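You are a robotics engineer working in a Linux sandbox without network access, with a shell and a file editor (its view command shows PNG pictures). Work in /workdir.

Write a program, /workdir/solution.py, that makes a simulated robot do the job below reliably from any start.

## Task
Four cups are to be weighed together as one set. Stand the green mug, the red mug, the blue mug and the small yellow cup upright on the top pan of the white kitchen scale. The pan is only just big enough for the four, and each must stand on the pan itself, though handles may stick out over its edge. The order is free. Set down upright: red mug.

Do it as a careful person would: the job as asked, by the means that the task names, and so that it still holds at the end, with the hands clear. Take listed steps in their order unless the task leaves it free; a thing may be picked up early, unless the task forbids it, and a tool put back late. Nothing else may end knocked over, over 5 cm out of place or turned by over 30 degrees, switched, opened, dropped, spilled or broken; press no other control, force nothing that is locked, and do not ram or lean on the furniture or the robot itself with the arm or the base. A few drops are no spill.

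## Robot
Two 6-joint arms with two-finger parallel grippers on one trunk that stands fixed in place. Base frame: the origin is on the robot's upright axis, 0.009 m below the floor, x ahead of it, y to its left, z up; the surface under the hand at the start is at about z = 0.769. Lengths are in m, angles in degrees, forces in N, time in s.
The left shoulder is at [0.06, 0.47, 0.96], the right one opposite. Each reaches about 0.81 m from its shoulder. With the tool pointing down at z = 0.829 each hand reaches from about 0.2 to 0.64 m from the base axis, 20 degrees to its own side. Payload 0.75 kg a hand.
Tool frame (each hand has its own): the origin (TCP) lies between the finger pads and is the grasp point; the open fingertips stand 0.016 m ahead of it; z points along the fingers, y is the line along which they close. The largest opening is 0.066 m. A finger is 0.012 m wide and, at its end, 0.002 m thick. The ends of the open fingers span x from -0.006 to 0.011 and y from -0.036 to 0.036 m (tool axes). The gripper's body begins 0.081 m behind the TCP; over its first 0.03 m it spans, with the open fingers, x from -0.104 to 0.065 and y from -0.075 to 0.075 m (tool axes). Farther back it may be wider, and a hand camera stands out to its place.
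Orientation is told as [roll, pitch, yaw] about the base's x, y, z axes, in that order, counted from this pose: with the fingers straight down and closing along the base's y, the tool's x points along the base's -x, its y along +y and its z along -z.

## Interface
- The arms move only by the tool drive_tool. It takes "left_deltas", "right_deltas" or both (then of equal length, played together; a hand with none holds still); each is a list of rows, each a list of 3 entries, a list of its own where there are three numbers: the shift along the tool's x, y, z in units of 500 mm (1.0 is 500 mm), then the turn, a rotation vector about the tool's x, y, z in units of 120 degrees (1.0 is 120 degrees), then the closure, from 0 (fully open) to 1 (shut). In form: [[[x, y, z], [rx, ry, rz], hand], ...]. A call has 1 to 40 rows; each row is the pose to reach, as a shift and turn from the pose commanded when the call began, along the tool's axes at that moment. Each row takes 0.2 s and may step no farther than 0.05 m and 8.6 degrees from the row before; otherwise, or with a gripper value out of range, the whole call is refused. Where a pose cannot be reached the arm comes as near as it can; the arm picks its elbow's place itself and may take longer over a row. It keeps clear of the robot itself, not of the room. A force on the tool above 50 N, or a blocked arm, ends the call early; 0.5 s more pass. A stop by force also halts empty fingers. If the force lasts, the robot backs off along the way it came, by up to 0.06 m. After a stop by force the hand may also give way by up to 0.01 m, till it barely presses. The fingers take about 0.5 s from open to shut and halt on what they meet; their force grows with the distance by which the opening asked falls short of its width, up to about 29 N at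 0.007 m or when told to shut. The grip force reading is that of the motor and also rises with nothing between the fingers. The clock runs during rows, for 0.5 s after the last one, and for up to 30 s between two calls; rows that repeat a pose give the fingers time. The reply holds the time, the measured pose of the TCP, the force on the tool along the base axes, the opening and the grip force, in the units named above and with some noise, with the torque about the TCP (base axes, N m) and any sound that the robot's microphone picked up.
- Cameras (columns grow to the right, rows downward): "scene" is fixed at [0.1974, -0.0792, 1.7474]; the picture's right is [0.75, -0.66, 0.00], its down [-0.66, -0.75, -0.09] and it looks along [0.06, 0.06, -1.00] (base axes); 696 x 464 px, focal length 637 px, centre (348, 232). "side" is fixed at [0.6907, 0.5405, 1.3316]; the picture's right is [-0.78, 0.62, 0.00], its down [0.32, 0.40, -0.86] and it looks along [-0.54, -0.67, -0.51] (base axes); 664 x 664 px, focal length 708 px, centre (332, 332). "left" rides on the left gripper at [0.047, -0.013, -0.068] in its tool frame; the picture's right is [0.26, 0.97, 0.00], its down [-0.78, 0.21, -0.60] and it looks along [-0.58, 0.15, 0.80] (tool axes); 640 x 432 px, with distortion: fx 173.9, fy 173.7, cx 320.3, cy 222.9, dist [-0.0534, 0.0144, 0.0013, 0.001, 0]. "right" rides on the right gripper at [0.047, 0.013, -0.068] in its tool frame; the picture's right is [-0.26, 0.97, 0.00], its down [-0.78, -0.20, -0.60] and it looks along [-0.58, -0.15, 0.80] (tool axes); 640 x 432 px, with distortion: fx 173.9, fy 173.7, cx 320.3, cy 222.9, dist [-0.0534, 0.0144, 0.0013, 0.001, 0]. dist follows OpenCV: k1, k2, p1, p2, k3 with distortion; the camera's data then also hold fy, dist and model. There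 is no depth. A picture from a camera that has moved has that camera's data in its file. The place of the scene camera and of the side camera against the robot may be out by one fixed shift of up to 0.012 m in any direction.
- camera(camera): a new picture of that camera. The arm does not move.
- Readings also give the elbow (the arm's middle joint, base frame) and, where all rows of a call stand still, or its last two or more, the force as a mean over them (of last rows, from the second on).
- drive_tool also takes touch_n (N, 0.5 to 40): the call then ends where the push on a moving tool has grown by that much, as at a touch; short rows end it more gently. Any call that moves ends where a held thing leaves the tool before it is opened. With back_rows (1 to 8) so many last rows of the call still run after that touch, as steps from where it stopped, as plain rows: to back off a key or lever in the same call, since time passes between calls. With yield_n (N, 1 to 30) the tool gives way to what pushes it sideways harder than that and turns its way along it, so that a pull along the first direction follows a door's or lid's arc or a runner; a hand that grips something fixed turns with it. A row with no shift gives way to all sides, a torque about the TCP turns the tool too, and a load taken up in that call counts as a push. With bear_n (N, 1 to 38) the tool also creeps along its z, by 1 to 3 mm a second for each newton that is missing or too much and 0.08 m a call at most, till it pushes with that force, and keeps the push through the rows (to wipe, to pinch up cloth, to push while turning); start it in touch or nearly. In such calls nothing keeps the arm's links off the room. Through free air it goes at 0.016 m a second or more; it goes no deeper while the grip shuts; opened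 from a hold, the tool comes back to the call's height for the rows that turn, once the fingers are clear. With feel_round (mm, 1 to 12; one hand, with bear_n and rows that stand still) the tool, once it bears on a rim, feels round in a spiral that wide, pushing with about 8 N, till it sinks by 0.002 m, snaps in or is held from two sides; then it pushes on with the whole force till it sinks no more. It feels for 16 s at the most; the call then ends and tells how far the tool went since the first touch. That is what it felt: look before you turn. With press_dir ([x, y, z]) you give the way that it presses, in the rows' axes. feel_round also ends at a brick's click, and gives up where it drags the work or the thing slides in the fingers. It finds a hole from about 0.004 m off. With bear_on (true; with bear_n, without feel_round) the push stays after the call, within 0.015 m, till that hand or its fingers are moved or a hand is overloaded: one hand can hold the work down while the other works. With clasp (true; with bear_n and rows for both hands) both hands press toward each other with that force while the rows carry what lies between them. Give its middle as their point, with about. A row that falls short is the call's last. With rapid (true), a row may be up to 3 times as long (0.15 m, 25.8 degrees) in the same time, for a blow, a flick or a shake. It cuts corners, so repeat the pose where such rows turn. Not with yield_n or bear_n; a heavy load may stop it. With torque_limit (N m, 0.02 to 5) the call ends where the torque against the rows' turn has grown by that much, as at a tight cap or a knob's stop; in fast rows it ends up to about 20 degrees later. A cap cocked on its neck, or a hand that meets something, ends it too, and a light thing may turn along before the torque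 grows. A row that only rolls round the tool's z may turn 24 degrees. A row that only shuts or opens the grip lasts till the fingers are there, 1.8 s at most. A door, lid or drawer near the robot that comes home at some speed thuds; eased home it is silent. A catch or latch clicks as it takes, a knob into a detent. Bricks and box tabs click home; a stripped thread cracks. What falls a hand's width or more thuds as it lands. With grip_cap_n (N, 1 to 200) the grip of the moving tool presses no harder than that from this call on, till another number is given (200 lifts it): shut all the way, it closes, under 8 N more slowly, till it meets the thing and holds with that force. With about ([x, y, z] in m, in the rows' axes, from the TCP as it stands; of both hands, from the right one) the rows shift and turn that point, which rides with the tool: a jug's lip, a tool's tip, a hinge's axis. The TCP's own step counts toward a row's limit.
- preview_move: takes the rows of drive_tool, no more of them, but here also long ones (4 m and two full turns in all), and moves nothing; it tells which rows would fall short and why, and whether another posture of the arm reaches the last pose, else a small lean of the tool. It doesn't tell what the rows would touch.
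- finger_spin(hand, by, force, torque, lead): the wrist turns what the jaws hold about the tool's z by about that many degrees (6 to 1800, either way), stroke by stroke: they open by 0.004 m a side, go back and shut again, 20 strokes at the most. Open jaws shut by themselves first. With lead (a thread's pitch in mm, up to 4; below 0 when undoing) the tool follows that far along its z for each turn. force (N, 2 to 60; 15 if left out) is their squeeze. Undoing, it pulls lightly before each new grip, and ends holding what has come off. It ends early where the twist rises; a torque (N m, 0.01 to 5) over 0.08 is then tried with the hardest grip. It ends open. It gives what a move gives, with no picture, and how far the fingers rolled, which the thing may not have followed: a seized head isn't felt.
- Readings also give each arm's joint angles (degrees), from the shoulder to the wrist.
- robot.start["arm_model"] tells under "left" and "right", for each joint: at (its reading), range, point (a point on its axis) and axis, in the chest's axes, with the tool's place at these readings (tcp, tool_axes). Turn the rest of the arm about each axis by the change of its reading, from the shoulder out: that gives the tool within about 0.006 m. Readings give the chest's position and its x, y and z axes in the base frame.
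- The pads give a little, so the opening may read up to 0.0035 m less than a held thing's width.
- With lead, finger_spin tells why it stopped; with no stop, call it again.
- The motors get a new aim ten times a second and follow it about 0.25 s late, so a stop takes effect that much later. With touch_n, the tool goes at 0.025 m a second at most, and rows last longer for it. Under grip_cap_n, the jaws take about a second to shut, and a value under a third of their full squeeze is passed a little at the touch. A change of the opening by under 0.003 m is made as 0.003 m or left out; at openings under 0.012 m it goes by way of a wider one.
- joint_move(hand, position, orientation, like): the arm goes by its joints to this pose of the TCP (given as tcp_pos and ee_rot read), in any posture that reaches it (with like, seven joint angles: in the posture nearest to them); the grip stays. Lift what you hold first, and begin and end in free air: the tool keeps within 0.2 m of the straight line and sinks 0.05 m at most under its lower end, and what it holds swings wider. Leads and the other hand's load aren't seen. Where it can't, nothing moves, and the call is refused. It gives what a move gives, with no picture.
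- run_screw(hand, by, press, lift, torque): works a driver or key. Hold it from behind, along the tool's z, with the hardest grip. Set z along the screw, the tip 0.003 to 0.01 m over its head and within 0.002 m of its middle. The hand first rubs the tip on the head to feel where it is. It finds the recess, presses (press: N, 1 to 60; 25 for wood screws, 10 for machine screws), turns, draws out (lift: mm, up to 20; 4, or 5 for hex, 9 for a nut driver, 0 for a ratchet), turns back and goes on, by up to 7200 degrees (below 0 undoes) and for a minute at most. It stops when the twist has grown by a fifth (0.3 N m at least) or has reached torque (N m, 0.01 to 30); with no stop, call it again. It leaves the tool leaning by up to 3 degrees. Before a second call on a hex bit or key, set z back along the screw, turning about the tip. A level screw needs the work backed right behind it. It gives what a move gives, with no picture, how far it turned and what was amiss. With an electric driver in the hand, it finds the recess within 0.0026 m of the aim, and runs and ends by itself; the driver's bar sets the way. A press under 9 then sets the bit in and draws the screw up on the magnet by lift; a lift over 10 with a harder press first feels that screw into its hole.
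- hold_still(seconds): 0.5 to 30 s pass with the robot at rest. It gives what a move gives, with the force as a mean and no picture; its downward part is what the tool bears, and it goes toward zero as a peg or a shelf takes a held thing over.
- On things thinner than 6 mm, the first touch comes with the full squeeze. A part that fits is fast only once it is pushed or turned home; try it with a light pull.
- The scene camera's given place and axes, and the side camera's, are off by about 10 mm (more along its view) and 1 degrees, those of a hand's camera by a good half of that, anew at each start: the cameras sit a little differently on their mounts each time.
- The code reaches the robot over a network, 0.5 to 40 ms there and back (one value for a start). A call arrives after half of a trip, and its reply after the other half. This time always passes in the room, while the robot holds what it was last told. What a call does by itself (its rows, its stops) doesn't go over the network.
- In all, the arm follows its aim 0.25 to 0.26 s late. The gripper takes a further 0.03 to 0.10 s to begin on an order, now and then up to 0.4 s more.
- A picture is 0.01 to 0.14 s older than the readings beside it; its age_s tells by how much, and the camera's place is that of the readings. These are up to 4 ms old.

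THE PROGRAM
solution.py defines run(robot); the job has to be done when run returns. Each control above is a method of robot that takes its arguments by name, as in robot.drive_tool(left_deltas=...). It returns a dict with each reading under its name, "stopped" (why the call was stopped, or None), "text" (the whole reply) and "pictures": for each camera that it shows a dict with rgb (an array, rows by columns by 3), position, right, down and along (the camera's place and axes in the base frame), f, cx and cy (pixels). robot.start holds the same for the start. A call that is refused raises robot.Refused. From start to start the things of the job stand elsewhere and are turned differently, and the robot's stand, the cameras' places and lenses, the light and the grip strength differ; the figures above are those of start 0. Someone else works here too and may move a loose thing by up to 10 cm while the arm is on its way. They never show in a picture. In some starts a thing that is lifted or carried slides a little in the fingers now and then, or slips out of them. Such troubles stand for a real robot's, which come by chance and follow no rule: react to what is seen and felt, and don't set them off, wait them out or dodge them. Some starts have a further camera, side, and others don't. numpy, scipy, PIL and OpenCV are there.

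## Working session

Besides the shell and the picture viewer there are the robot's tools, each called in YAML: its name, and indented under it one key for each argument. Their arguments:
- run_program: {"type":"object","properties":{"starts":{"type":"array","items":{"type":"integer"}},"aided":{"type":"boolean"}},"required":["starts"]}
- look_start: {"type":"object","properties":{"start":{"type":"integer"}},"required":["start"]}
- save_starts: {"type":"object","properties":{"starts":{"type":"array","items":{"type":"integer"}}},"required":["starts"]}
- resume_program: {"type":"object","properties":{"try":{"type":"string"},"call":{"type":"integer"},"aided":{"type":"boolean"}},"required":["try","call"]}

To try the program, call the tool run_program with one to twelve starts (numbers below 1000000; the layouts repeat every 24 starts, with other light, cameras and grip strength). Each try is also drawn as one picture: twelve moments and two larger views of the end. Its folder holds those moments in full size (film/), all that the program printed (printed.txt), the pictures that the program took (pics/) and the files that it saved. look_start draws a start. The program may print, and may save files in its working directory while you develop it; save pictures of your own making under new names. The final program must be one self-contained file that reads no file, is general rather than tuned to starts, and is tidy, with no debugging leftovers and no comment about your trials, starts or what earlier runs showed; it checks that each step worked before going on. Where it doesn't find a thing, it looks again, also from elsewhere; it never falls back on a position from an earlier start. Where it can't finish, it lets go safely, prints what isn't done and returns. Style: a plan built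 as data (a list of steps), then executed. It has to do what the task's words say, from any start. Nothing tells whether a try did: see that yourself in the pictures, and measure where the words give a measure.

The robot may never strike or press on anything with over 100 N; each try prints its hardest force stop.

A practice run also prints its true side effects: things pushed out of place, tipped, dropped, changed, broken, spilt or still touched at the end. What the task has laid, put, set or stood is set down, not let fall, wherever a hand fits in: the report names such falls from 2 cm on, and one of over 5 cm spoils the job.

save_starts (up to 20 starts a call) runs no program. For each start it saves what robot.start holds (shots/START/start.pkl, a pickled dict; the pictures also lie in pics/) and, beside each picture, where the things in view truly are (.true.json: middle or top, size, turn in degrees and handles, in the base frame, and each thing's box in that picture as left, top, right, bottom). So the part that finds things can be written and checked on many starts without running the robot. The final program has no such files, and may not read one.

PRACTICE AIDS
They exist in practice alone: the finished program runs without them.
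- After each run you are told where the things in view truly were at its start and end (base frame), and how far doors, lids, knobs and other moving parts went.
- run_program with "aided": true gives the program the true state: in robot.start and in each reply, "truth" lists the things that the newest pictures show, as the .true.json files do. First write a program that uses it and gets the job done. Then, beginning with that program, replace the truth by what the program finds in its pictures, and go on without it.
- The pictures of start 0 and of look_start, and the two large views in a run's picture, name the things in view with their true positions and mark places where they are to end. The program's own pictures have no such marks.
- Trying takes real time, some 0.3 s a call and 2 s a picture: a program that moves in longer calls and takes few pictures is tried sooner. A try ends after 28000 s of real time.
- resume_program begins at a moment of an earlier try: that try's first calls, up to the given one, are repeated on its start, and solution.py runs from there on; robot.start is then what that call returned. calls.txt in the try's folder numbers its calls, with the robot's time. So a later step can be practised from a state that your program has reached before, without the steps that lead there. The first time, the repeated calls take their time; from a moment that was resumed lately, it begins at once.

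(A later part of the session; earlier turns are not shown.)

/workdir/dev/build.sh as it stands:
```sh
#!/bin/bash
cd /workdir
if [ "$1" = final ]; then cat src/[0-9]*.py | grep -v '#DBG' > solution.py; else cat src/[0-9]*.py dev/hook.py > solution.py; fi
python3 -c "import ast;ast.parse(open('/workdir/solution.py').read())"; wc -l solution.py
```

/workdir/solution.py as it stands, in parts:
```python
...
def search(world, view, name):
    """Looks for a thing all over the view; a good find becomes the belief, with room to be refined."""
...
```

run_program:
  starts: [147,151,153,154,155,157,159,163,165,166,168,169]
  aided: false

```text
start 147: the program ran to its end; ended at 226 s after 121 calls; force stops 0; side effects: none; picture: runs/037_start147/film.png
truly, at the start (base frame, m): weighing cup middle [0.266, 0.03, 0.779], turned -84.0 degrees; kitchen scale pan top [0.426, -0.004, 0.775], turned 6.0 degrees; rinsing mug middle [0.292, -0.134, 0.801], turned -83.0 degrees; mug middle [0.3, -0.276, 0.801], turned -84.0 degrees; mug middle [0.247, 0.197, 0.801], turned 96.0 degrees; kitchen scale tare button middle [0.492, -0.101, 0.776], slid to -0.0 (shut 0.0, open 0.002); kitchen scale middle [0.428, -0.022, 0.766], turned 6.0 degrees; green bowl middle [0.615, -0.121, 0.787], turned -84.0 degrees; cutting mat middle [0.561, 0.003, 0.755], turned -84.0 degrees; white bowl middle [0.615, 0.135, 0.787], turned -84.0 degrees; plastic lump middle [0.584, 0.025, 0.762]; ceramic tile middle [0.62, -0.392, 0.757], turned -79.0 degrees; ball-ended modelling tool middle [0.682, -0.234, 0.761], turned 24.0 degrees; thermometer button middle [0.562, -0.544, 0.77], slid to -0.0 (shut 0.0, open 0.002)
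truly, at the end (base frame, m): weighing cup middle [0.378, 0.033, 0.8], turned -154.0 degrees; kitchen scale pan top [0.426, -0.004, 0.775], turned 6.0 degrees; rinsing mug middle [0.377, -0.062, 0.822], turned -128.0 degrees; mug middle [0.486, -0.052, 0.822], turned -41.0 degrees; mug middle [0.471, 0.058, 0.822], turned 65.0 degrees; spoon middle [0.503, 0.646, 0.762], turned -3.0 degrees; thermometer button middle [0.562, -0.544, 0.77], slid to -0.0 (shut 0.0, open 0.002); slotted spoon middle [0.583, 0.585, 0.765], turned 11.0 degrees; probe thermometer middle [0.572, -0.629, 0.762], turned -84.0 degrees
truly, parts that move: kitchen scale tare button slides from 0 (shut) to 2 (open) mm: -0 at the start, -0 to -0 on the way, -0 at the end; thermometer button slides from 0 (shut) to 2 (open) mm: -0 at the start, -0 to -0 on the way, -0 at the end
All four cups stand on the pan.

start 151: the program ran to its end; ended at 236 s after 122 calls; force stops 0; side effects: none; picture: runs/037_start151/film.png
truly, at the start (base frame, m): weighing cup middle [0.401, 0.576, 0.785], turned -40.0 degrees; kitchen scale pan top [0.54, 0.662, 0.78], turned 50.0 degrees; rinsing mug middle [0.522, 0.475, 0.807], turned -40.0 degrees; mug middle [0.638, 0.38, 0.807], turned -40.0 degrees; mug middle [0.259, 0.656, 0.807], turned -40.0 degrees; kitchen scale middle [0.554, 0.651, 0.771], turned 50.0 degrees; kitchen scale tare button middle [0.655, 0.638, 0.782], slid to -0.0 (shut 0.0, open 0.002)
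truly, at the end (base frame, m): weighing cup middle [0.534, 0.721, 0.806], turned -49.0 degrees; kitchen scale pan top [0.54, 0.662, 0.78], turned 50.0 degrees; rinsing mug middle [0.548, 0.584, 0.828], turned -87.0 degrees; mug middle [0.617, 0.671, 0.828], turned 3.0 degrees; mug middle [0.466, 0.646, 0.828], turned -146.0 degrees
truly, parts that move: kitchen scale tare button slides from 0 (shut) to 2 (open) mm: -0 at the start, -0 to -0 on the way, -0 at the end; thermometer button slides from 0 (shut) to 2 (open) mm: -0 at the start, -0 to -0 on the way, -0 at the end
All four cups stand on the pan.

start 153: the program ran to its end; ended at 231 s after 119 calls; force stops 0; side effects: none; picture: runs/037_start153/film.png
truly, at the start (base frame, m): weighing cup middle [0.334, -0.113, 0.785], turned -85.0 degrees; kitchen scale pan top [0.493, -0.151, 0.781], turned 5.0 degrees; rinsing mug middle [0.347, -0.289, 0.807], turned -83.0 degrees; mug middle [0.362, -0.42, 0.807], turned -85.0 degrees; mug middle [0.319, 0.054, 0.807], turned 95.0 degrees; kitchen scale middle [0.495, -0.169, 0.772], turned 5.0 degrees; kitchen scale tare button middle [0.557, -0.249, 0.782], slid to -0.0 (shut 0.0, open 0.002); cutting mat middle [0.628, -0.146, 0.761], turned -85.0 degrees; plastic lump middle [0.652, -0.125, 0.768]; white bowl middle [0.686, -0.015, 0.793], turned -85.0 degrees; green bowl middle [0.68, -0.272, 0.793], turned -85.0 degrees
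truly, at the end (base frame, m): weighing cup middle [0.446, -0.115, 0.806], turned -117.0 degrees; kitchen scale pan top [0.493, -0.151, 0.781], turned 5.0 degrees; rinsing mug middle [0.448, -0.209, 0.828], turned -116.0 degrees; mug middle [0.554, -0.198, 0.828], turned -34.0 degrees; mug middle [0.542, -0.091, 0.828], turned 52.0 degrees
truly, parts that move: kitchen scale tare button slides from 0 (shut) to 2 (open) mm: -0 at the start, -0 to -0 on the way, -0 at the end
All four cups stand on the pan.

start 154: the program ran to its end; ended at 232 s after 125 calls; force stops 0; side effects: none; picture: runs/037_start154/film.png
truly, at the start (base frame, m): weighing cup middle [0.33, 0.081, 0.794], turned 5.0 degrees; kitchen scale pan top [0.517, 0.031, 0.79], turned 5.0 degrees; rinsing mug middle [0.372, -0.088, 0.816], turned -85.0 degrees; mug middle [0.379, -0.213, 0.816], turned -174.0 degrees; mug middle [0.343, 0.236, 0.816], turned 95.0 degrees; kitchen scale middle [0.519, 0.013, 0.781], turned 5.0 degrees; kitchen scale tare button middle [0.581, -0.068, 0.791], slid to -0.0 (shut 0.0, open 0.002)
truly, at the end (base frame, m): weighing cup middle [0.563, -0.006, 0.815], turned -5.0 degrees; kitchen scale pan top [0.517, 0.031, 0.79], turned 5.0 degrees; rinsing mug middle [0.457, 0.067, 0.837], turned -164.0 degrees; mug middle [0.476, -0.032, 0.837], turned -100.0 degrees; mug middle [0.567, 0.091, 0.837], turned 49.0 degrees
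truly, parts that move: kitchen scale tare button slides from 0 (shut) to 2 (open) mm: -0 at the start, -0 to -0 on the way, -0 at the end; thermometer button slides from 0 (shut) to 2 (open) mm: -0 at the start, -0 to -0 on the way, -0 at the end
All four cups stand on the pan.

start 155: the program ran to its end; ended at 220 s after 125 calls; force stops 0; side effects: none; picture: runs/037_start155/film.png
truly, at the start (base frame, m): weighing cup middle [0.348, 0.091, 0.792], turned -172.0 degrees; kitchen scale pan top [0.511, 0.038, 0.788], turned 7.0 degrees; rinsing mug middle [0.358, -0.055, 0.815], turned 97.0 degrees; mug middle [0.388, -0.235, 0.815], turned -83.0 degrees; mug middle [0.331, 0.237, 0.815], turned 97.0 degrees; kitchen scale middle [0.513, 0.02, 0.779], turned 7.0 degrees; kitchen scale tare button middle [0.578, -0.059, 0.789], slid to -0.0 (shut 0.0, open 0.002); cutting mat middle [0.646, 0.046, 0.769], turned -83.0 degrees; plastic lump middle [0.669, 0.068, 0.775]; white bowl middle [0.7, 0.178, 0.8], turned -83.0 degrees
truly, at the end (base frame, m): weighing cup middle [0.556, 0.002, 0.813], turned -150.0 degrees; kitchen scale pan top [0.511, 0.038, 0.788], turned 7.0 degrees; rinsing mug middle [0.554, 0.1, 0.836], turned 72.0 degrees; mug middle [0.472, -0.025, 0.836], turned -97.0 degrees; mug middle [0.457, 0.092, 0.836], turned 112.0 degrees
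truly, parts that move: kitchen scale tare button slides from 0 (shut) to 2 (open) mm: -0 at the start, -0 to -0 on the way, -0 at the end
All four cups stand on the pan.

start 157: the program ran to its end; ended at 232 s after 127 calls; force stops 0; side effects: none; picture: runs/037_start157/film.png
truly, at the start (base frame, m): weighing cup middle [0.365, 0.069, 0.792], turned 173.0 degrees; kitchen scale pan top [0.5, 0.012, 0.788], turned -5.0 degrees; rinsing mug middle [0.336, -0.079, 0.814], turned -95.0 degrees; mug middle [0.322, -0.229, 0.814], turned -95.0 degrees; mug middle [0.366, 0.245, 0.814], turned 85.0 degrees; kitchen scale tare button middle [0.546, -0.097, 0.789], slid to -0.0 (shut 0.0, open 0.002); kitchen scale middle [0.499, -0.006, 0.779], turned -5.0 degrees; green bowl middle [0.662, -0.142, 0.8], turned -95.0 degrees; cutting mat middle [0.634, -0.009, 0.768], turned -95.0 degrees; plastic lump middle [0.661, 0.008, 0.775]
truly, at the end (base frame, m): weighing cup middle [0.544, 0.049, 0.813], turned -177.0 degrees; kitchen scale pan top [0.5, 0.012, 0.788], turned -5.0 degrees; rinsing mug middle [0.453, -0.042, 0.835], turned -93.0 degrees; mug middle [0.549, -0.048, 0.835], turned -50.0 degrees; mug middle [0.456, 0.073, 0.835], turned 114.0 degrees; thermometer button middle [0.524, -0.545, 0.783], slid to -0.0 (shut 0.0, open 0.002); probe thermometer middle [0.516, -0.63, 0.775], turned -95.0 degrees; heat gun switch middle [0.588, -0.667, 0.829], slid to 0.0 (shut 0.0, open 0.01); heat gun middle [0.587, -0.679, 0.796], turned 85.0 degrees
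truly, parts that move: kitchen scale tare button slides from 0 (shut) to 2 (open) mm: -0 at the start, -0 to -0 on the way, -0 at the end; thermometer button slides from 0 (shut) to 2 (open) mm: -0 at the start, -0 to -0 on the way, -0 at the end; heat gun switch slides from 0 (shut) to 10 (open) mm: 0 at the start, 0 to 0 on the way, 0 at the end
All four cups stand on the pan.

start 159: the program ran to its end; ended at 258 s after 131 calls; force stops 0; side effects: none; picture: runs/037_start159/film.png
truly, at the start (base frame, m): weighing cup middle [0.355, 0.105, 0.792], turned -94.0 degrees; kitchen scale pan top [0.507, 0.043, 0.788], turned -4.0 degrees; rinsing mug middle [0.345, -0.052, 0.814], turned -94.0 degrees; mug middle [0.334, -0.202, 0.814], turned -94.0 degrees; mug middle [0.361, 0.239, 0.814], turned -3.0 degrees; kitchen scale middle [0.505, 0.025, 0.779], turned -4.0 degrees; kitchen scale tare button middle [0.554, -0.065, 0.789], slid to -0.0 (shut 0.0, open 0.002)
truly, at the end (base frame, m): weighing cup middle [0.469, 0.088, 0.813], turned -84.0 degrees; kitchen scale pan top [0.507, 0.043, 0.788], turned -4.0 degrees; rinsing mug middle [0.454, -0.011, 0.835], turned -126.0 degrees; mug middle [0.562, -0.009, 0.835], turned -23.0 degrees; mug middle [0.565, 0.093, 0.835], turned 40.0 degrees; probe thermometer middle [0.538, -0.599, 0.775], turned -94.0 degrees; thermometer button middle [0.544, -0.513, 0.783], slid to -0.0 (shut 0.0, open 0.002); heat gun middle [0.61, -0.646, 0.796], turned 86.0 degrees
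truly, parts that move: kitchen scale tare button slides from 0 (shut) to 2 (open) mm: -0 at the start, -0 to -0 on the way, -0 at the end; thermometer button slides from 0 (shut) to 2 (open) mm: -0 at the start, -0 to -0 on the way, -0 at the end; heat gun switch slides from 0 (shut) to 10 (open) mm: 0 at the start, 0 to 0 on the way, 0 at the end
Planning anew: the yellow cup does not stand as it did
All four cups stand on the pan.

start 163: the program ran to its end; ended at 227 s after 124 calls; force stops 0; side effects: none; picture: runs/037_start163/film.png
truly, at the start (base frame, m): weighing cup middle [0.505, -0.507, 0.787], turned 133.0 degrees; kitchen scale pan top [0.547, -0.692, 0.783], turned -47.0 degrees; rinsing mug middle [0.364, -0.65, 0.809], turned -137.0 degrees; mug middle [0.254, -0.751, 0.809], turned -137.0 degrees; mug middle [0.603, -0.429, 0.809], turned 43.0 degrees; thermometer button middle [0.192, -1.121, 0.778], slid to -0.0 (shut 0.0, open 0.002); ceramic tile middle [0.349, -1.079, 0.765], turned -132.0 degrees; probe thermometer middle [0.129, -1.179, 0.77], turned -137.0 degrees; kitchen scale tare button middle [0.508, -0.803, 0.784], slid to -0.0 (shut 0.0, open 0.002); kitchen scale middle [0.534, -0.704, 0.774], turned -47.0 degrees
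truly, at the end (base frame, m): weighing cup middle [0.551, -0.634, 0.808], turned 102.0 degrees; kitchen scale pan top [0.547, -0.692, 0.783], turned -47.0 degrees; rinsing mug middle [0.472, -0.692, 0.83], turned -167.0 degrees; mug middle [0.543, -0.769, 0.83], turned -91.0 degrees; mug middle [0.623, -0.694, 0.83], turned 1.0 degrees
truly, parts that move: thermometer button slides from 0 (shut) to 2 (open) mm: -0 at the start, -0 to -0 on the way, -0 at the end; kitchen scale tare button slides from 0 (shut) to 2 (open) mm: -0 at the start, -0 to -0 on the way, -0 at the end
All four cups stand on the pan.

start 165: the program ran to its end; ended at 260 s after 133 calls; force stops 0; side effects: none; picture: runs/037_start165/film.png
truly, at the start (base frame, m): weighing cup middle [0.456, 0.581, 0.789], turned -38.0 degrees; kitchen scale pan top [0.593, 0.671, 0.785], turned 52.0 degrees; rinsing mug middle [0.542, 0.476, 0.811], turned 141.0 degrees; mug middle [0.697, 0.391, 0.811], turned -38.0 degrees; mug middle [0.324, 0.685, 0.811], turned 142.0 degrees; kitchen scale middle [0.607, 0.66, 0.776], turned 52.0 degrees
truly, at the end (base frame, m): weighing cup middle [0.536, 0.663, 0.81], turned -48.0 degrees; kitchen scale pan top [0.593, 0.671, 0.785], turned 52.0 degrees; rinsing mug middle [0.667, 0.683, 0.832], turned 17.0 degrees; mug middle [0.603, 0.597, 0.832], turned -82.0 degrees; mug middle [0.585, 0.748, 0.832], turned 96.0 degrees
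truly, parts that move: kitchen scale tare button slides from 0 (shut) to 2 (open) mm: -0 at the start, -0 to -0 on the way, -0 at the end; thermometer button slides from 0 (shut) to 2 (open) mm: -0 at the start, -0 to -0 on the way, -0 at the end
All four cups stand on the pan.

start 166: the program ran to its end; ended at 255 s after 145 calls; force stops 0; side effects: none; picture: runs/037_start166/film.png
truly, at the start (base frame, m): weighing cup middle [0.511, -0.516, 0.789], turned -141.0 degrees; kitchen scale pan top [0.567, -0.67, 0.785], turned -51.0 degrees; rinsing mug middle [0.37, -0.603, 0.811], turned -141.0 degrees; mug middle [0.27, -0.708, 0.811], turned -141.0 degrees; mug middle [0.634, -0.416, 0.811], turned 127.0 degrees; kitchen scale middle [0.553, -0.681, 0.776], turned -51.0 degrees; kitchen scale tare button middle [0.52, -0.778, 0.786], slid to -0.0 (shut 0.0, open 0.002)
truly, at the end (base frame, m): weighing cup middle [0.626, -0.678, 0.81], turned -178.0 degrees; kitchen scale pan top [0.567, -0.67, 0.785], turned -51.0 degrees; rinsing mug middle [0.493, -0.675, 0.832], turned -142.0 degrees; mug middle [0.558, -0.746, 0.832], turned -91.0 degrees; mug middle [0.575, -0.595, 0.832], turned 81.0 degrees
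truly, parts that move: kitchen scale tare button slides from 0 (shut) to 2 (open) mm: -0 at the start, -0 to -0 on the way, -0 at the end; thermometer button slides from 0 (shut) to 2 (open) mm: -0 at the start, -0 to -0 on the way, -0 at the end
Planning anew: the red cup has slid in the fingers
All four cups stand on the pan.

start 168: the program ran to its end; ended at 269 s after 151 calls; force stops 0; side effects: none; picture: runs/037_start168/film.png
truly, at the start (base frame, m): weighing cup middle [0.325, -0.024, 0.794], turned 3.0 degrees; kitchen scale pan top [0.487, -0.035, 0.79], turned 5.0 degrees; rinsing mug middle [0.342, -0.154, 0.817], turned -85.0 degrees; mug middle [0.355, -0.304, 0.817], turned -85.0 degrees; mug middle [0.314, 0.17, 0.817], turned 95.0 degrees; kitchen scale middle [0.489, -0.053, 0.781], turned 5.0 degrees; kitchen scale tare button middle [0.551, -0.134, 0.791], slid to -0.0 (shut 0.0, open 0.002); cutting mat middle [0.622, -0.032, 0.771], turned -85.0 degrees; plastic lump middle [0.646, -0.011, 0.777]; white bowl middle [0.681, 0.099, 0.803], turned -85.0 degrees; green bowl middle [0.674, -0.158, 0.803], turned -85.0 degrees
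truly, at the end (base frame, m): weighing cup middle [0.527, 0.009, 0.815], turned 19.0 degrees; kitchen scale pan top [0.487, -0.035, 0.79], turned 5.0 degrees; rinsing mug middle [0.439, -0.093, 0.838], turned -128.0 degrees; mug middle [0.544, -0.087, 0.838], turned -52.0 degrees; mug middle [0.439, 0.02, 0.838], turned 103.0 degrees
truly, parts that move: kitchen scale tare button slides from 0 (shut) to 2 (open) mm: -0 at the start, -0 to -0 on the way, -0 at the end; thermometer button slides from 0 (shut) to 2 (open) mm: -0 at the start, -0 to -0 on the way, -0 at the end
Planning anew: the blue cup has slid in the fingers
All four cups stand on the pan.

start 169: the program ran to its end; ended at 235 s after 120 calls; force stops 0; side effects: none; picture: runs/037_start169/film.png
truly, at the start (base frame, m): weighing cup middle [0.534, -0.442, 0.784], turned 41.0 degrees; kitchen scale pan top [0.573, -0.628, 0.78], turned -49.0 degrees; rinsing mug middle [0.391, -0.581, 0.807], turned -139.0 degrees; mug middle [0.278, -0.68, 0.807], turned -139.0 degrees; mug middle [0.637, -0.367, 0.807], turned 41.0 degrees
truly, at the end (base frame, m): weighing cup middle [0.578, -0.57, 0.805], turned 22.0 degrees; kitchen scale pan top [0.573, -0.628, 0.78], turned -49.0 degrees; rinsing mug middle [0.502, -0.637, 0.828], turned -137.0 degrees; mug middle [0.568, -0.704, 0.828], turned -93.0 degrees; mug middle [0.649, -0.634, 0.828], turned -5.0 degrees
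truly, parts that move: kitchen scale tare button slides from 0 (shut) to 2 (open) mm: -0 at the start, -0 to -0 on the way, -0 at the end
All four cups stand on the pan.
```

```bash
cd /workdir && python3 - <<'E'
import glob,re,numpy as np
for t in sorted(glob.glob('runs/037*/trace.txt')):
    R=[];a=''
    for l in open(t):
        if l[0]!=' ': a=l.split()[0]
        m=re.search(r'el=(\d+) F=(\[.*\])',l)
        if m: R.append((round(float(np.linalg.norm(eval(m[2])))),int(m[1]),a))
    print(t[14:17],max(R),'least elbow',min(r[1:] for r in R))
E
dev/build.sh final; awk 'length($0)>120' solution.py; grep -n -i "debug\|trial\|open(\|pickle\|truth" solution.py; cp solution.py dev/final_038.py
```

```text
147 (29, 53, 'approach') least elbow (48, 'release')
151 (27, 68, 'carry') least elbow (59, 'approach')
153 (25, 69, 'carry') least elbow (50, 'release')
154 (36, 44, 'carry') least elbow (42, 'approach')
155 (40, 41, 'carry') least elbow (26, 'release')
157 (32, 42, 'release') least elbow (24, 'release')
159 (41, 42, 'set_down') least elbow (26, 'release')
163 (27, 65, 'set_down') least elbow (57, 'release')
165 (36, 29, 'release') least elbow (29, 'release')
166 (31, 39, 'approach') least elbow (39, 'approach')
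168 (37, 34, 'carry') least elbow (21, 'release')
169 (33, 57, 'carry') least elbow (50, 'release')
1899 solution.py
```

run_program:
  starts: [170,171,172,173,174,175,176,177,178,179,180,181]
  aided: false

```text
start 170: the program ran to its end; ended at 237 s after 125 calls; force stops 0; side effects: none; picture: runs/038_start170/film.png
truly, at the start (base frame, m): weighing cup middle [0.279, 0.027, 0.777], turned -83.0 degrees; kitchen scale pan top [0.439, -0.006, 0.773], turned 7.0 degrees; rinsing mug middle [0.268, -0.11, 0.799], turned -82.0 degrees; mug middle [0.316, -0.279, 0.799], turned -83.0 degrees; mug middle [0.253, 0.172, 0.799], turned -173.0 degrees; kitchen scale middle [0.441, -0.024, 0.764], turned 7.0 degrees; kitchen scale tare button middle [0.506, -0.103, 0.774], slid to -0.0 (shut 0.0, open 0.002); green bowl middle [0.629, -0.122, 0.785], turned -83.0 degrees; cutting mat middle [0.574, 0.002, 0.753], turned -83.0 degrees; plastic lump middle [0.597, 0.024, 0.76]
truly, at the end (base frame, m): weighing cup middle [0.477, 0.041, 0.798], turned -62.0 degrees; kitchen scale pan top [0.439, -0.006, 0.773], turned 7.0 degrees; rinsing mug middle [0.395, -0.066, 0.82], turned -125.0 degrees; mug middle [0.499, -0.053, 0.82], turned -38.0 degrees; mug middle [0.378, 0.037, 0.82], turned 158.0 degrees; spoon middle [0.511, 0.644, 0.761], turned -2.0 degrees; slotted spoon middle [0.592, 0.583, 0.763], turned 12.0 degrees
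truly, parts that move: kitchen scale tare button slides from 0 (shut) to 2 (open) mm: -0 at the start, -0 to -0 on the way, -0 at the end; thermometer button slides from 0 (shut) to 2 (open) mm: -0 at the start, -0 to -0 on the way, -0 at the end
All four cups stand on the pan.

start 171: the program ran to its end; ended at 229 s after 121 calls; force stops 0; side effects: none; picture: runs/038_start171/film.png
truly, at the start (base frame, m): weighing cup middle [0.266, 0.03, 0.779], turned -84.0 degrees; kitchen scale pan top [0.426, -0.004, 0.775], turned 6.0 degrees; rinsing mug middle [0.292, -0.134, 0.801], turned -83.0 degrees; mug middle [0.3, -0.276, 0.801], turned -84.0 degrees; mug middle [0.247, 0.197, 0.801], turned 96.0 degrees; kitchen scale middle [0.428, -0.022, 0.766], turned 6.0 degrees; white bowl middle [0.615, 0.135, 0.787], turned -84.0 degrees; kitchen scale tare button middle [0.492, -0.101, 0.776], slid to -0.0 (shut 0.0, open 0.002); plastic lump middle [0.584, 0.025, 0.762]; cutting mat middle [0.561, 0.003, 0.755], turned -84.0 degrees; green bowl middle [0.615, -0.121, 0.787], turned -84.0 degrees; checked tea towel middle [0.566, 0.43, 0.765], its own corners [[0.442, 0.501, 0.757], [0.441, 0.491, 0.763], [0.436, 0.484, 0.768], [0.453, 0.505, 0.771]], 26% lying open; plastic roller middle [0.718, 0.187, 0.77], turned -93.0 degrees; ceramic tile middle [0.62, -0.392, 0.757], turned -79.0 degrees; ball-ended modelling tool middle [0.682, -0.234, 0.761], turned 24.0 degrees
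truly, at the end (base frame, m): weighing cup middle [0.38, 0.032, 0.8], turned -46.0 degrees; kitchen scale pan top [0.426, -0.004, 0.775], turned 6.0 degrees; rinsing mug middle [0.376, -0.063, 0.822], turned -128.0 degrees; mug middle [0.487, -0.05, 0.822], turned -37.0 degrees; mug middle [0.471, 0.058, 0.822], turned 66.0 degrees; spoon middle [0.503, 0.646, 0.762], turned -3.0 degrees; slotted spoon middle [0.583, 0.585, 0.765], turned 11.0 degrees; probe thermometer middle [0.572, -0.629, 0.762], turned -84.0 degrees
truly, parts that move: kitchen scale tare button slides from 0 (shut) to 2 (open) mm: -0 at the start, -0 to -0 on the way, -0 at the end
All four cups stand on the pan.

start 172: the program ran to its end; ended at 258 s after 135 calls; force stops 0; side effects: none; picture: runs/038_start172/film.png
truly, at the start (base frame, m): weighing cup middle [0.283, 0.016, 0.787], turned -89.0 degrees; kitchen scale pan top [0.439, -0.032, 0.783], turned 1.0 degrees; rinsing mug middle [0.286, -0.142, 0.809], turned -89.0 degrees; mug middle [0.263, -0.334, 0.809], turned -88.0 degrees; mug middle [0.262, 0.163, 0.809], turned -87.0 degrees; kitchen scale middle [0.439, -0.05, 0.774], turned 1.0 degrees; kitchen scale tare button middle [0.496, -0.135, 0.784], slid to -0.0 (shut 0.0, open 0.002); green bowl middle [0.617, -0.166, 0.795], turned -89.0 degrees; cutting mat middle [0.574, -0.037, 0.763], turned -89.0 degrees; plastic lump middle [0.599, -0.018, 0.77]
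truly, at the end (base frame, m): weighing cup middle [0.481, 0.011, 0.808], turned -87.0 degrees; kitchen scale pan top [0.439, -0.032, 0.783], turned 1.0 degrees; rinsing mug middle [0.385, -0.088, 0.83], turned -131.0 degrees; mug middle [0.495, -0.084, 0.83], turned -45.0 degrees; mug middle [0.379, 0.014, 0.83], turned 164.0 degrees; probe thermometer middle [0.528, -0.668, 0.77], turned -89.0 degrees; heat gun switch middle [0.604, -0.697, 0.824], slid to 0.0 (shut 0.0, open 0.01); heat gun middle [0.604, -0.709, 0.791], turned 91.0 degrees
truly, parts that move: kitchen scale tare button slides from 0 (shut) to 2 (open) mm: -0 at the start, -0 to -0 on the way, -0 at the end; thermometer button slides from 0 (shut) to 2 (open) mm: -0 at the start, -0 to -0 on the way, -0 at the end; heat gun switch slides from 0 (shut) to 10 (open) mm: 0 at the start, 0 to 0 on the way, 0 at the end
Planning anew: the blue cup does not stand as it did
All four cups stand on the pan.

start 173: the program ran to its end; ended at 232 s after 131 calls; force stops 0; side effects: none; picture: runs/038_start173/film.png
truly, at the start (base frame, m): weighing cup middle [0.241, -0.047, 0.777], turned -97.0 degrees; kitchen scale pan top [0.389, -0.116, 0.773], turned -7.0 degrees; rinsing mug middle [0.223, -0.204, 0.799], turned -97.0 degrees; mug middle [0.226, -0.356, 0.799], turned -98.0 degrees; mug middle [0.26, 0.12, 0.799], turned 83.0 degrees; kitchen scale middle [0.387, -0.134, 0.764], turned -7.0 degrees; kitchen scale tare button middle [0.432, -0.226, 0.774], slid to -0.0 (shut 0.0, open 0.002); green bowl middle [0.548, -0.273, 0.785], turned -97.0 degrees; ball-ended modelling tool middle [0.588, -0.399, 0.759], turned 12.0 degrees; cutting mat middle [0.523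, -0.14, 0.753], turned -97.0 degrees; plastic lump middle [0.55, -0.124, 0.76]; ceramic tile middle [0.492, -0.539, 0.755], turned -92.0 degrees; white bowl middle [0.606, -0.023, 0.785], turned -97.0 degrees; wooden modelling stick middle [0.667, -0.287, 0.759], turned -73.0 degrees; thermometer button middle [0.401, -0.673, 0.768], slid to -0.0 (shut 0.0, open 0.002)
truly, at the end (base frame, m): weighing cup middle [0.353, -0.07, 0.798], turned -104.0 degrees; kitchen scale pan top [0.389, -0.116, 0.773], turned -7.0 degrees; rinsing mug middle [0.337, -0.167, 0.82], turned -117.0 degrees; mug middle [0.44, -0.175, 0.82], turned -47.0 degrees; mug middle [0.449, -0.068, 0.82], turned 41.0 degrees; probe thermometer middle [0.392, -0.758, 0.76], turned -97.0 degrees; heat gun middle [0.461, -0.809, 0.781], turned 83.0 degrees; ceramic tile middle [0.492, -0.539, 0.755], turned -92.0 degrees
truly, parts that move: kitchen scale tare button slides from 0 (shut) to 2 (open) mm: -0 at the start, -0 to -0 on the way, -0 at the end; thermometer button slides from 0 (shut) to 2 (open) mm: -0 at the start, -0 to -0 on the way, -0 at the end; heat gun switch slides from 0 (shut) to 10 (open) mm: 0 at the start, 0 to 0 on the way, 0 at the end
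All four cups stand on the pan.

start 174: the program ran to its end; ended at 228 s after 123 calls; force stops 0; side effects: none; picture: runs/038_start174/film.png
truly, at the start (base frame, m): weighing cup middle [0.311, -0.085, 0.79], turned -89.0 degrees; kitchen scale pan top [0.475, -0.088, 0.785], turned 2.0 degrees; rinsing mug middle [0.323, -0.198, 0.812], turned -88.0 degrees; mug middle [0.328, -0.348, 0.812], turned -88.0 degrees; mug middle [0.313, 0.127, 0.812], turned 92.0 degrees; kitchen scale tare button middle [0.533, -0.19, 0.786], slid to -0.0 (shut 0.0, open 0.002); kitchen scale middle [0.476, -0.106, 0.776], turned 2.0 degrees; ceramic tile middle [0.638, -0.491, 0.768], turned -83.0 degrees; green bowl middle [0.654, -0.22, 0.798], turned -88.0 degrees; ball-ended modelling tool middle [0.712, -0.339, 0.772], turned 20.0 degrees; probe thermometer middle [0.57, -0.723, 0.772], turned -88.0 degrees; cutting mat middle [0.61, -0.092, 0.766], turned -88.0 degrees; plastic lump middle [0.635, -0.072, 0.772]
truly, at the end (base frame, m): weighing cup middle [0.434, -0.048, 0.811], turned -73.0 degrees; kitchen scale pan top [0.475, -0.088, 0.785], turned 2.0 degrees; rinsing mug middle [0.423, -0.141, 0.833], turned -132.0 degrees; mug middle [0.533, -0.141, 0.833], turned -44.0 degrees; mug middle [0.523, -0.029, 0.833], turned 63.0 degrees; probe thermometer middle [0.57, -0.723, 0.772], turned -88.0 degrees
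truly, parts that move: kitchen scale tare button slides from 0 (shut) to 2 (open) mm: -0 at the start, -0 to -0 on the way, -0 at the end
All four cups stand on the pan.

start 175: the program ran to its end; ended at 263 s after 143 calls; force stops 0; side effects: none; picture: runs/038_start175/film.png
truly, at the start (base frame, m): weighing cup middle [0.401, 0.576, 0.785], turned -40.0 degrees; kitchen scale pan top [0.54, 0.662, 0.78], turned 50.0 degrees; rinsing mug middle [0.522, 0.475, 0.807], turned -40.0 degrees; mug middle [0.638, 0.38, 0.807], turned -40.0 degrees; mug middle [0.259, 0.656, 0.807], turned -40.0 degrees; kitchen scale middle [0.554, 0.651, 0.771], turned 50.0 degrees
truly, at the end (base frame, m): weighing cup middle [0.535, 0.72, 0.806], turned 14.0 degrees; kitchen scale pan top [0.54, 0.662, 0.78], turned 50.0 degrees; rinsing mug middle [0.549, 0.587, 0.828], turned -76.0 degrees; mug middle [0.616, 0.67, 0.828], turned 4.0 degrees; mug middle [0.462, 0.655, 0.828], turned -175.0 degrees
truly, parts that move: kitchen scale tare button slides from 0 (shut) to 2 (open) mm: -0 at the start, -0 to -0 on the way, -0 at the end; thermometer button slides from 0 (shut) to 2 (open) mm: -0 at the start, -0 to -0 on the way, -0 at the end
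Planning anew: the blue cup has slid in the fingers
All four cups stand on the pan.

start 176: the program ran to its end; ended at 255 s after 131 calls; force stops 0; side effects: none; picture: runs/038_start176/film.png
truly, at the start (base frame, m): weighing cup middle [0.29, 0.135, 0.794], turned 1.0 degrees; kitchen scale pan top [0.458, 0.032, 0.789], turned 1.0 degrees; rinsing mug middle [0.304, -0.076, 0.816], turned -89.0 degrees; mug middle [0.306, -0.226, 0.816], turned -89.0 degrees; mug middle [0.3, 0.25, 0.816], turned 91.0 degrees; kitchen scale tare button middle [0.514, -0.071, 0.791], slid to -0.0 (shut 0.0, open 0.002); kitchen scale middle [0.458, 0.014, 0.78], turned 1.0 degrees; white bowl middle [0.661, 0.152, 0.802], turned -89.0 degrees; plastic lump middle [0.618, 0.045, 0.777]; cutting mat middle [0.593, 0.026, 0.77], turned -89.0 degrees; green bowl middle [0.635, -0.104, 0.802], turned -89.0 degrees; checked tea towel middle [0.64, 0.45, 0.78], its own corners [[0.525, 0.532, 0.771], [0.523, 0.522, 0.778], [0.517, 0.516, 0.783], [0.536, 0.535, 0.786]], 26% lying open; plastic roller middle [0.768, 0.193, 0.785], turned -98.0 degrees; ball-ended modelling tool middle [0.691, -0.223, 0.776], turned 19.0 degrees; ceramic tile middle [0.613, -0.374, 0.772], turned -84.0 degrees
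truly, at the end (base frame, m): weighing cup middle [0.502, -0.007, 0.815], turned -26.0 degrees; kitchen scale pan top [0.458, 0.032, 0.789], turned 1.0 degrees; rinsing mug middle [0.516, 0.08, 0.837], turned 16.0 degrees; mug middle [0.414, -0.027, 0.837], turned -103.0 degrees; mug middle [0.406, 0.087, 0.837], turned 123.0 degrees; thermometer button middle [0.54, -0.519, 0.785], slid to -0.0 (shut 0.0, open 0.002); probe thermometer middle [0.542, -0.605, 0.776], turned -89.0 degrees
truly, parts that move: kitchen scale tare button slides from 0 (shut) to 2 (open) mm: -0 at the start, -0 to -0 on the way, -0 at the end; thermometer button slides from 0 (shut) to 2 (open) mm: -0 at the start, -0 to -0 on the way, -0 at the end; heat gun switch slides from 0 (shut) to 10 (open) mm: 0 at the start, 0 to 0 on the way, 0 at the end
Planning anew: the left hand does not see the green cup
All four cups stand on the pan.

start 177: the program ran to its end; ended at 298 s after 153 calls; force stops 0; side effects: none; picture: runs/038_start177/film.png
truly, at the start (base frame, m): weighing cup middle [0.334, -0.113, 0.785], turned -85.0 degrees; kitchen scale pan top [0.493, -0.151, 0.781], turned 5.0 degrees; rinsing mug middle [0.347, -0.289, 0.807], turned -83.0 degrees; mug middle [0.362, -0.42, 0.807], turned -85.0 degrees; mug middle [0.319, 0.054, 0.807], turned 95.0 degrees; kitchen scale middle [0.495, -0.168, 0.772], turned 5.0 degrees; kitchen scale tare button middle [0.557, -0.249, 0.782], slid to -0.0 (shut 0.0, open 0.002); white bowl middle [0.686, -0.015, 0.793], turned -85.0 degrees; cutting mat middle [0.628, -0.146, 0.761], turned -85.0 degrees; plastic lump middle [0.652, -0.125, 0.768]; green bowl middle [0.68, -0.272, 0.793], turned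 -85.0 degrees; checked tea towel middle [0.642, 0.28, 0.771], its own corners [[0.521, 0.353, 0.763], [0.519, 0.343, 0.769], [0.514, 0.336, 0.775], [0.531, 0.357, 0.778]], 26% lying open; ceramic tile middle [0.68, -0.543, 0.763], turned -80.0 degrees
truly, at the end (base frame, m): weighing cup middle [0.449, -0.112, 0.806], turned -109.0 degrees; kitchen scale pan top [0.493, -0.151, 0.781], turned 5.0 degrees; rinsing mug middle [0.449, -0.211, 0.828], turned -112.0 degrees; mug middle [0.552, -0.198, 0.828], turned -37.0 degrees; mug middle [0.542, -0.091, 0.828], turned 50.0 degrees
truly, parts that move: kitchen scale tare button slides from 0 (shut) to 2 (open) mm: -0 at the start, -0 to -0 on the way, -0 at the end
Planning anew: the green cup does not stand as it did
Planning anew: the green cup has slid in the fingers
All four cups stand on the pan.

start 178: the program ran to its end; ended at 235 s after 129 calls; force stops 0; side effects: none; picture: runs/038_start178/film.png
truly, at the start (base frame, m): weighing cup middle [0.33, 0.081, 0.794], turned 5.0 degrees; kitchen scale pan top [0.517, 0.031, 0.79], turned 5.0 degrees; rinsing mug middle [0.372, -0.088, 0.816], turned -85.0 degrees; mug middle [0.379, -0.213, 0.816], turned -174.0 degrees; mug middle [0.343, 0.236, 0.816], turned 95.0 degrees; kitchen scale middle [0.519, 0.013, 0.781], turned 5.0 degrees; kitchen scale tare button middle [0.581, -0.068, 0.791], slid to -0.0 (shut 0.0, open 0.002)
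truly, at the end (base frame, m): weighing cup middle [0.564, -0.007, 0.815], turned -20.0 degrees; kitchen scale pan top [0.517, 0.031, 0.79], turned 5.0 degrees; rinsing mug middle [0.57, 0.065, 0.837], turned -40.0 degrees; mug middle [0.478, -0.031, 0.837], turned -100.0 degrees; mug middle [0.469, 0.084, 0.837], turned 107.0 degrees
truly, parts that move: kitchen scale tare button slides from 0 (shut) to 2 (open) mm: -0 at the start, -0 to -0 on the way, -0 at the end
All four cups stand on the pan.

start 179: the program ran to its end; ended at 233 s after 131 calls; force stops 0; side effects: none; picture: runs/038_start179/film.png
truly, at the start (base frame, m): weighing cup middle [0.348, 0.091, 0.792], turned -172.0 degrees; kitchen scale pan top [0.511, 0.038, 0.788], turned 7.0 degrees; rinsing mug middle [0.358, -0.055, 0.815], turned 97.0 degrees; mug middle [0.388, -0.235, 0.815], turned -83.0 degrees; mug middle [0.331, 0.237, 0.815], turned 97.0 degrees; kitchen scale middle [0.513, 0.02, 0.779], turned 7.0 degrees; kitchen scale tare button middle [0.578, -0.059, 0.789], slid to -0.0 (shut 0.0, open 0.002); cutting mat middle [0.646, 0.046, 0.769], turned -83.0 degrees; plastic lump middle [0.669, 0.068, 0.775]; green bowl middle [0.701, -0.078, 0.8], turned -83.0 degrees; white bowl middle [0.7, 0.178, 0.8], turned -83.0 degrees
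truly, at the end (base frame, m): weighing cup middle [0.557, 0.002, 0.813], turned -163.0 degrees; kitchen scale pan top [0.511, 0.038, 0.788], turned 7.0 degrees; rinsing mug middle [0.554, 0.1, 0.836], turned 69.0 degrees; mug middle [0.471, -0.026, 0.836], turned -98.0 degrees; mug middle [0.458, 0.089, 0.836], turned 112.0 degrees
truly, parts that move: kitchen scale tare button slides from 0 (shut) to 2 (open) mm: -0 at the start, -0 to -0 on the way, -0 at the end
All four cups stand on the pan.

start 180: the program ran to its end; ended at 254 s after 130 calls; force stops 0; side effects: none; picture: runs/038_start180/film.png
truly, at the start (base frame, m): weighing cup middle [0.297, 0.11, 0.791], turned 176.0 degrees; kitchen scale pan top [0.451, 0.017, 0.787], turned -3.0 degrees; rinsing mug middle [0.29, -0.08, 0.813], turned -93.0 degrees; mug middle [0.282, -0.23, 0.813], turned -93.0 degrees; mug middle [0.303, 0.246, 0.813], turned -3.0 degrees; kitchen scale middle [0.45, -0.001, 0.778], turned -3.0 degrees; kitchen scale tare button middle [0.5, -0.09, 0.788], slid to -0.0 (shut 0.0, open 0.002); white bowl middle [0.661, 0.123, 0.799], turned -93.0 degrees; cutting mat middle [0.585, 0.002, 0.767], turned -93.0 degrees; plastic lump middle [0.612, 0.02, 0.774]; green bowl middle [0.618, -0.13, 0.799], turned -93.0 degrees; checked tea towel middle [0.66, 0.422, 0.777], its own corners [[0.551, 0.512, 0.769], [0.548, 0.502, 0.775], [0.542, 0.496, 0.78], [0.562, 0.514, 0.784]], 26% lying open
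truly, at the end (base frame, m): weighing cup middle [0.414, 0.061, 0.812], turned 158.0 degrees; kitchen scale pan top [0.451, 0.017, 0.787], turned -3.0 degrees; rinsing mug middle [0.395, -0.037, 0.834], turned -129.0 degrees; mug middle [0.499, -0.04, 0.834], turned -58.0 degrees; mug middle [0.509, 0.069, 0.834], turned 39.0 degrees; probe thermometer middle [0.492, -0.624, 0.774], turned -93.0 degrees; heat gun middle [0.564, -0.67, 0.795], turned 87.0 degrees
truly, parts that move: kitchen scale tare button slides from 0 (shut) to 2 (open) mm: -0 at the start, -0 to -0 on the way, -0 at the end; thermometer button slides from 0 (shut) to 2 (open) mm: -0 at the start, -0 to -0 on the way, -0 at the end; heat gun switch slides from 0 (shut) to 10 (open) mm: 0 at the start, 0 to 0 on the way, 0 at the end
All four cups stand on the pan.

start 181: the program ran to its end; ended at 216 s after 119 calls; force stops 0; side effects: none; picture: runs/038_start181/film.png
truly, at the start (base frame, m): weighing cup middle [0.365, 0.069, 0.792], turned 173.0 degrees; kitchen scale pan top [0.5, 0.012, 0.788], turned -5.0 degrees; rinsing mug middle [0.336, -0.079, 0.814], turned -95.0 degrees; mug middle [0.322, -0.229, 0.814], turned -95.0 degrees; mug middle [0.366, 0.245, 0.814], turned 85.0 degrees; kitchen scale middle [0.499, -0.006, 0.779], turned -5.0 degrees; kitchen scale tare button middle [0.546, -0.097, 0.789], slid to -0.0 (shut 0.0, open 0.002); green bowl middle [0.662, -0.142, 0.8], turned -95.0 degrees; cutting mat middle [0.634, -0.009, 0.768], turned -95.0 degrees; plastic lump middle [0.661, 0.008, 0.775]
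truly, at the end (base frame, m): weighing cup middle [0.547, 0.049, 0.813], turned -177.0 degrees; kitchen scale pan top [0.5, 0.012, 0.788], turned -5.0 degrees; rinsing mug middle [0.549, -0.05, 0.835], turned -64.0 degrees; mug middle [0.452, -0.043, 0.835], turned -94.0 degrees; mug middle [0.456, 0.072, 0.835], turned 114.0 degrees; thermometer button middle [0.524, -0.545, 0.783], slid to -0.0 (shut 0.0, open 0.002); probe thermometer middle [0.516, -0.63, 0.775], turned -95.0 degrees; heat gun switch middle [0.588, -0.667, 0.829], slid to 0.0 (shut 0.0, open 0.01); heat gun middle [0.587, -0.679, 0.796], turned 85.0 degrees
truly, parts that move: kitchen scale tare button slides from 0 (shut) to 2 (open) mm: -0 at the start, -0 to -0 on the way, -0 at the end; heat gun switch slides from 0 (shut) to 10 (open) mm: 0 at the start, 0 to 0 on the way, 0 at the end; thermometer button slides from 0 (shut) to 2 (open) mm: -0 at the start, -0 to -0 on the way, -0 at the end
All four cups stand on the pan.
```

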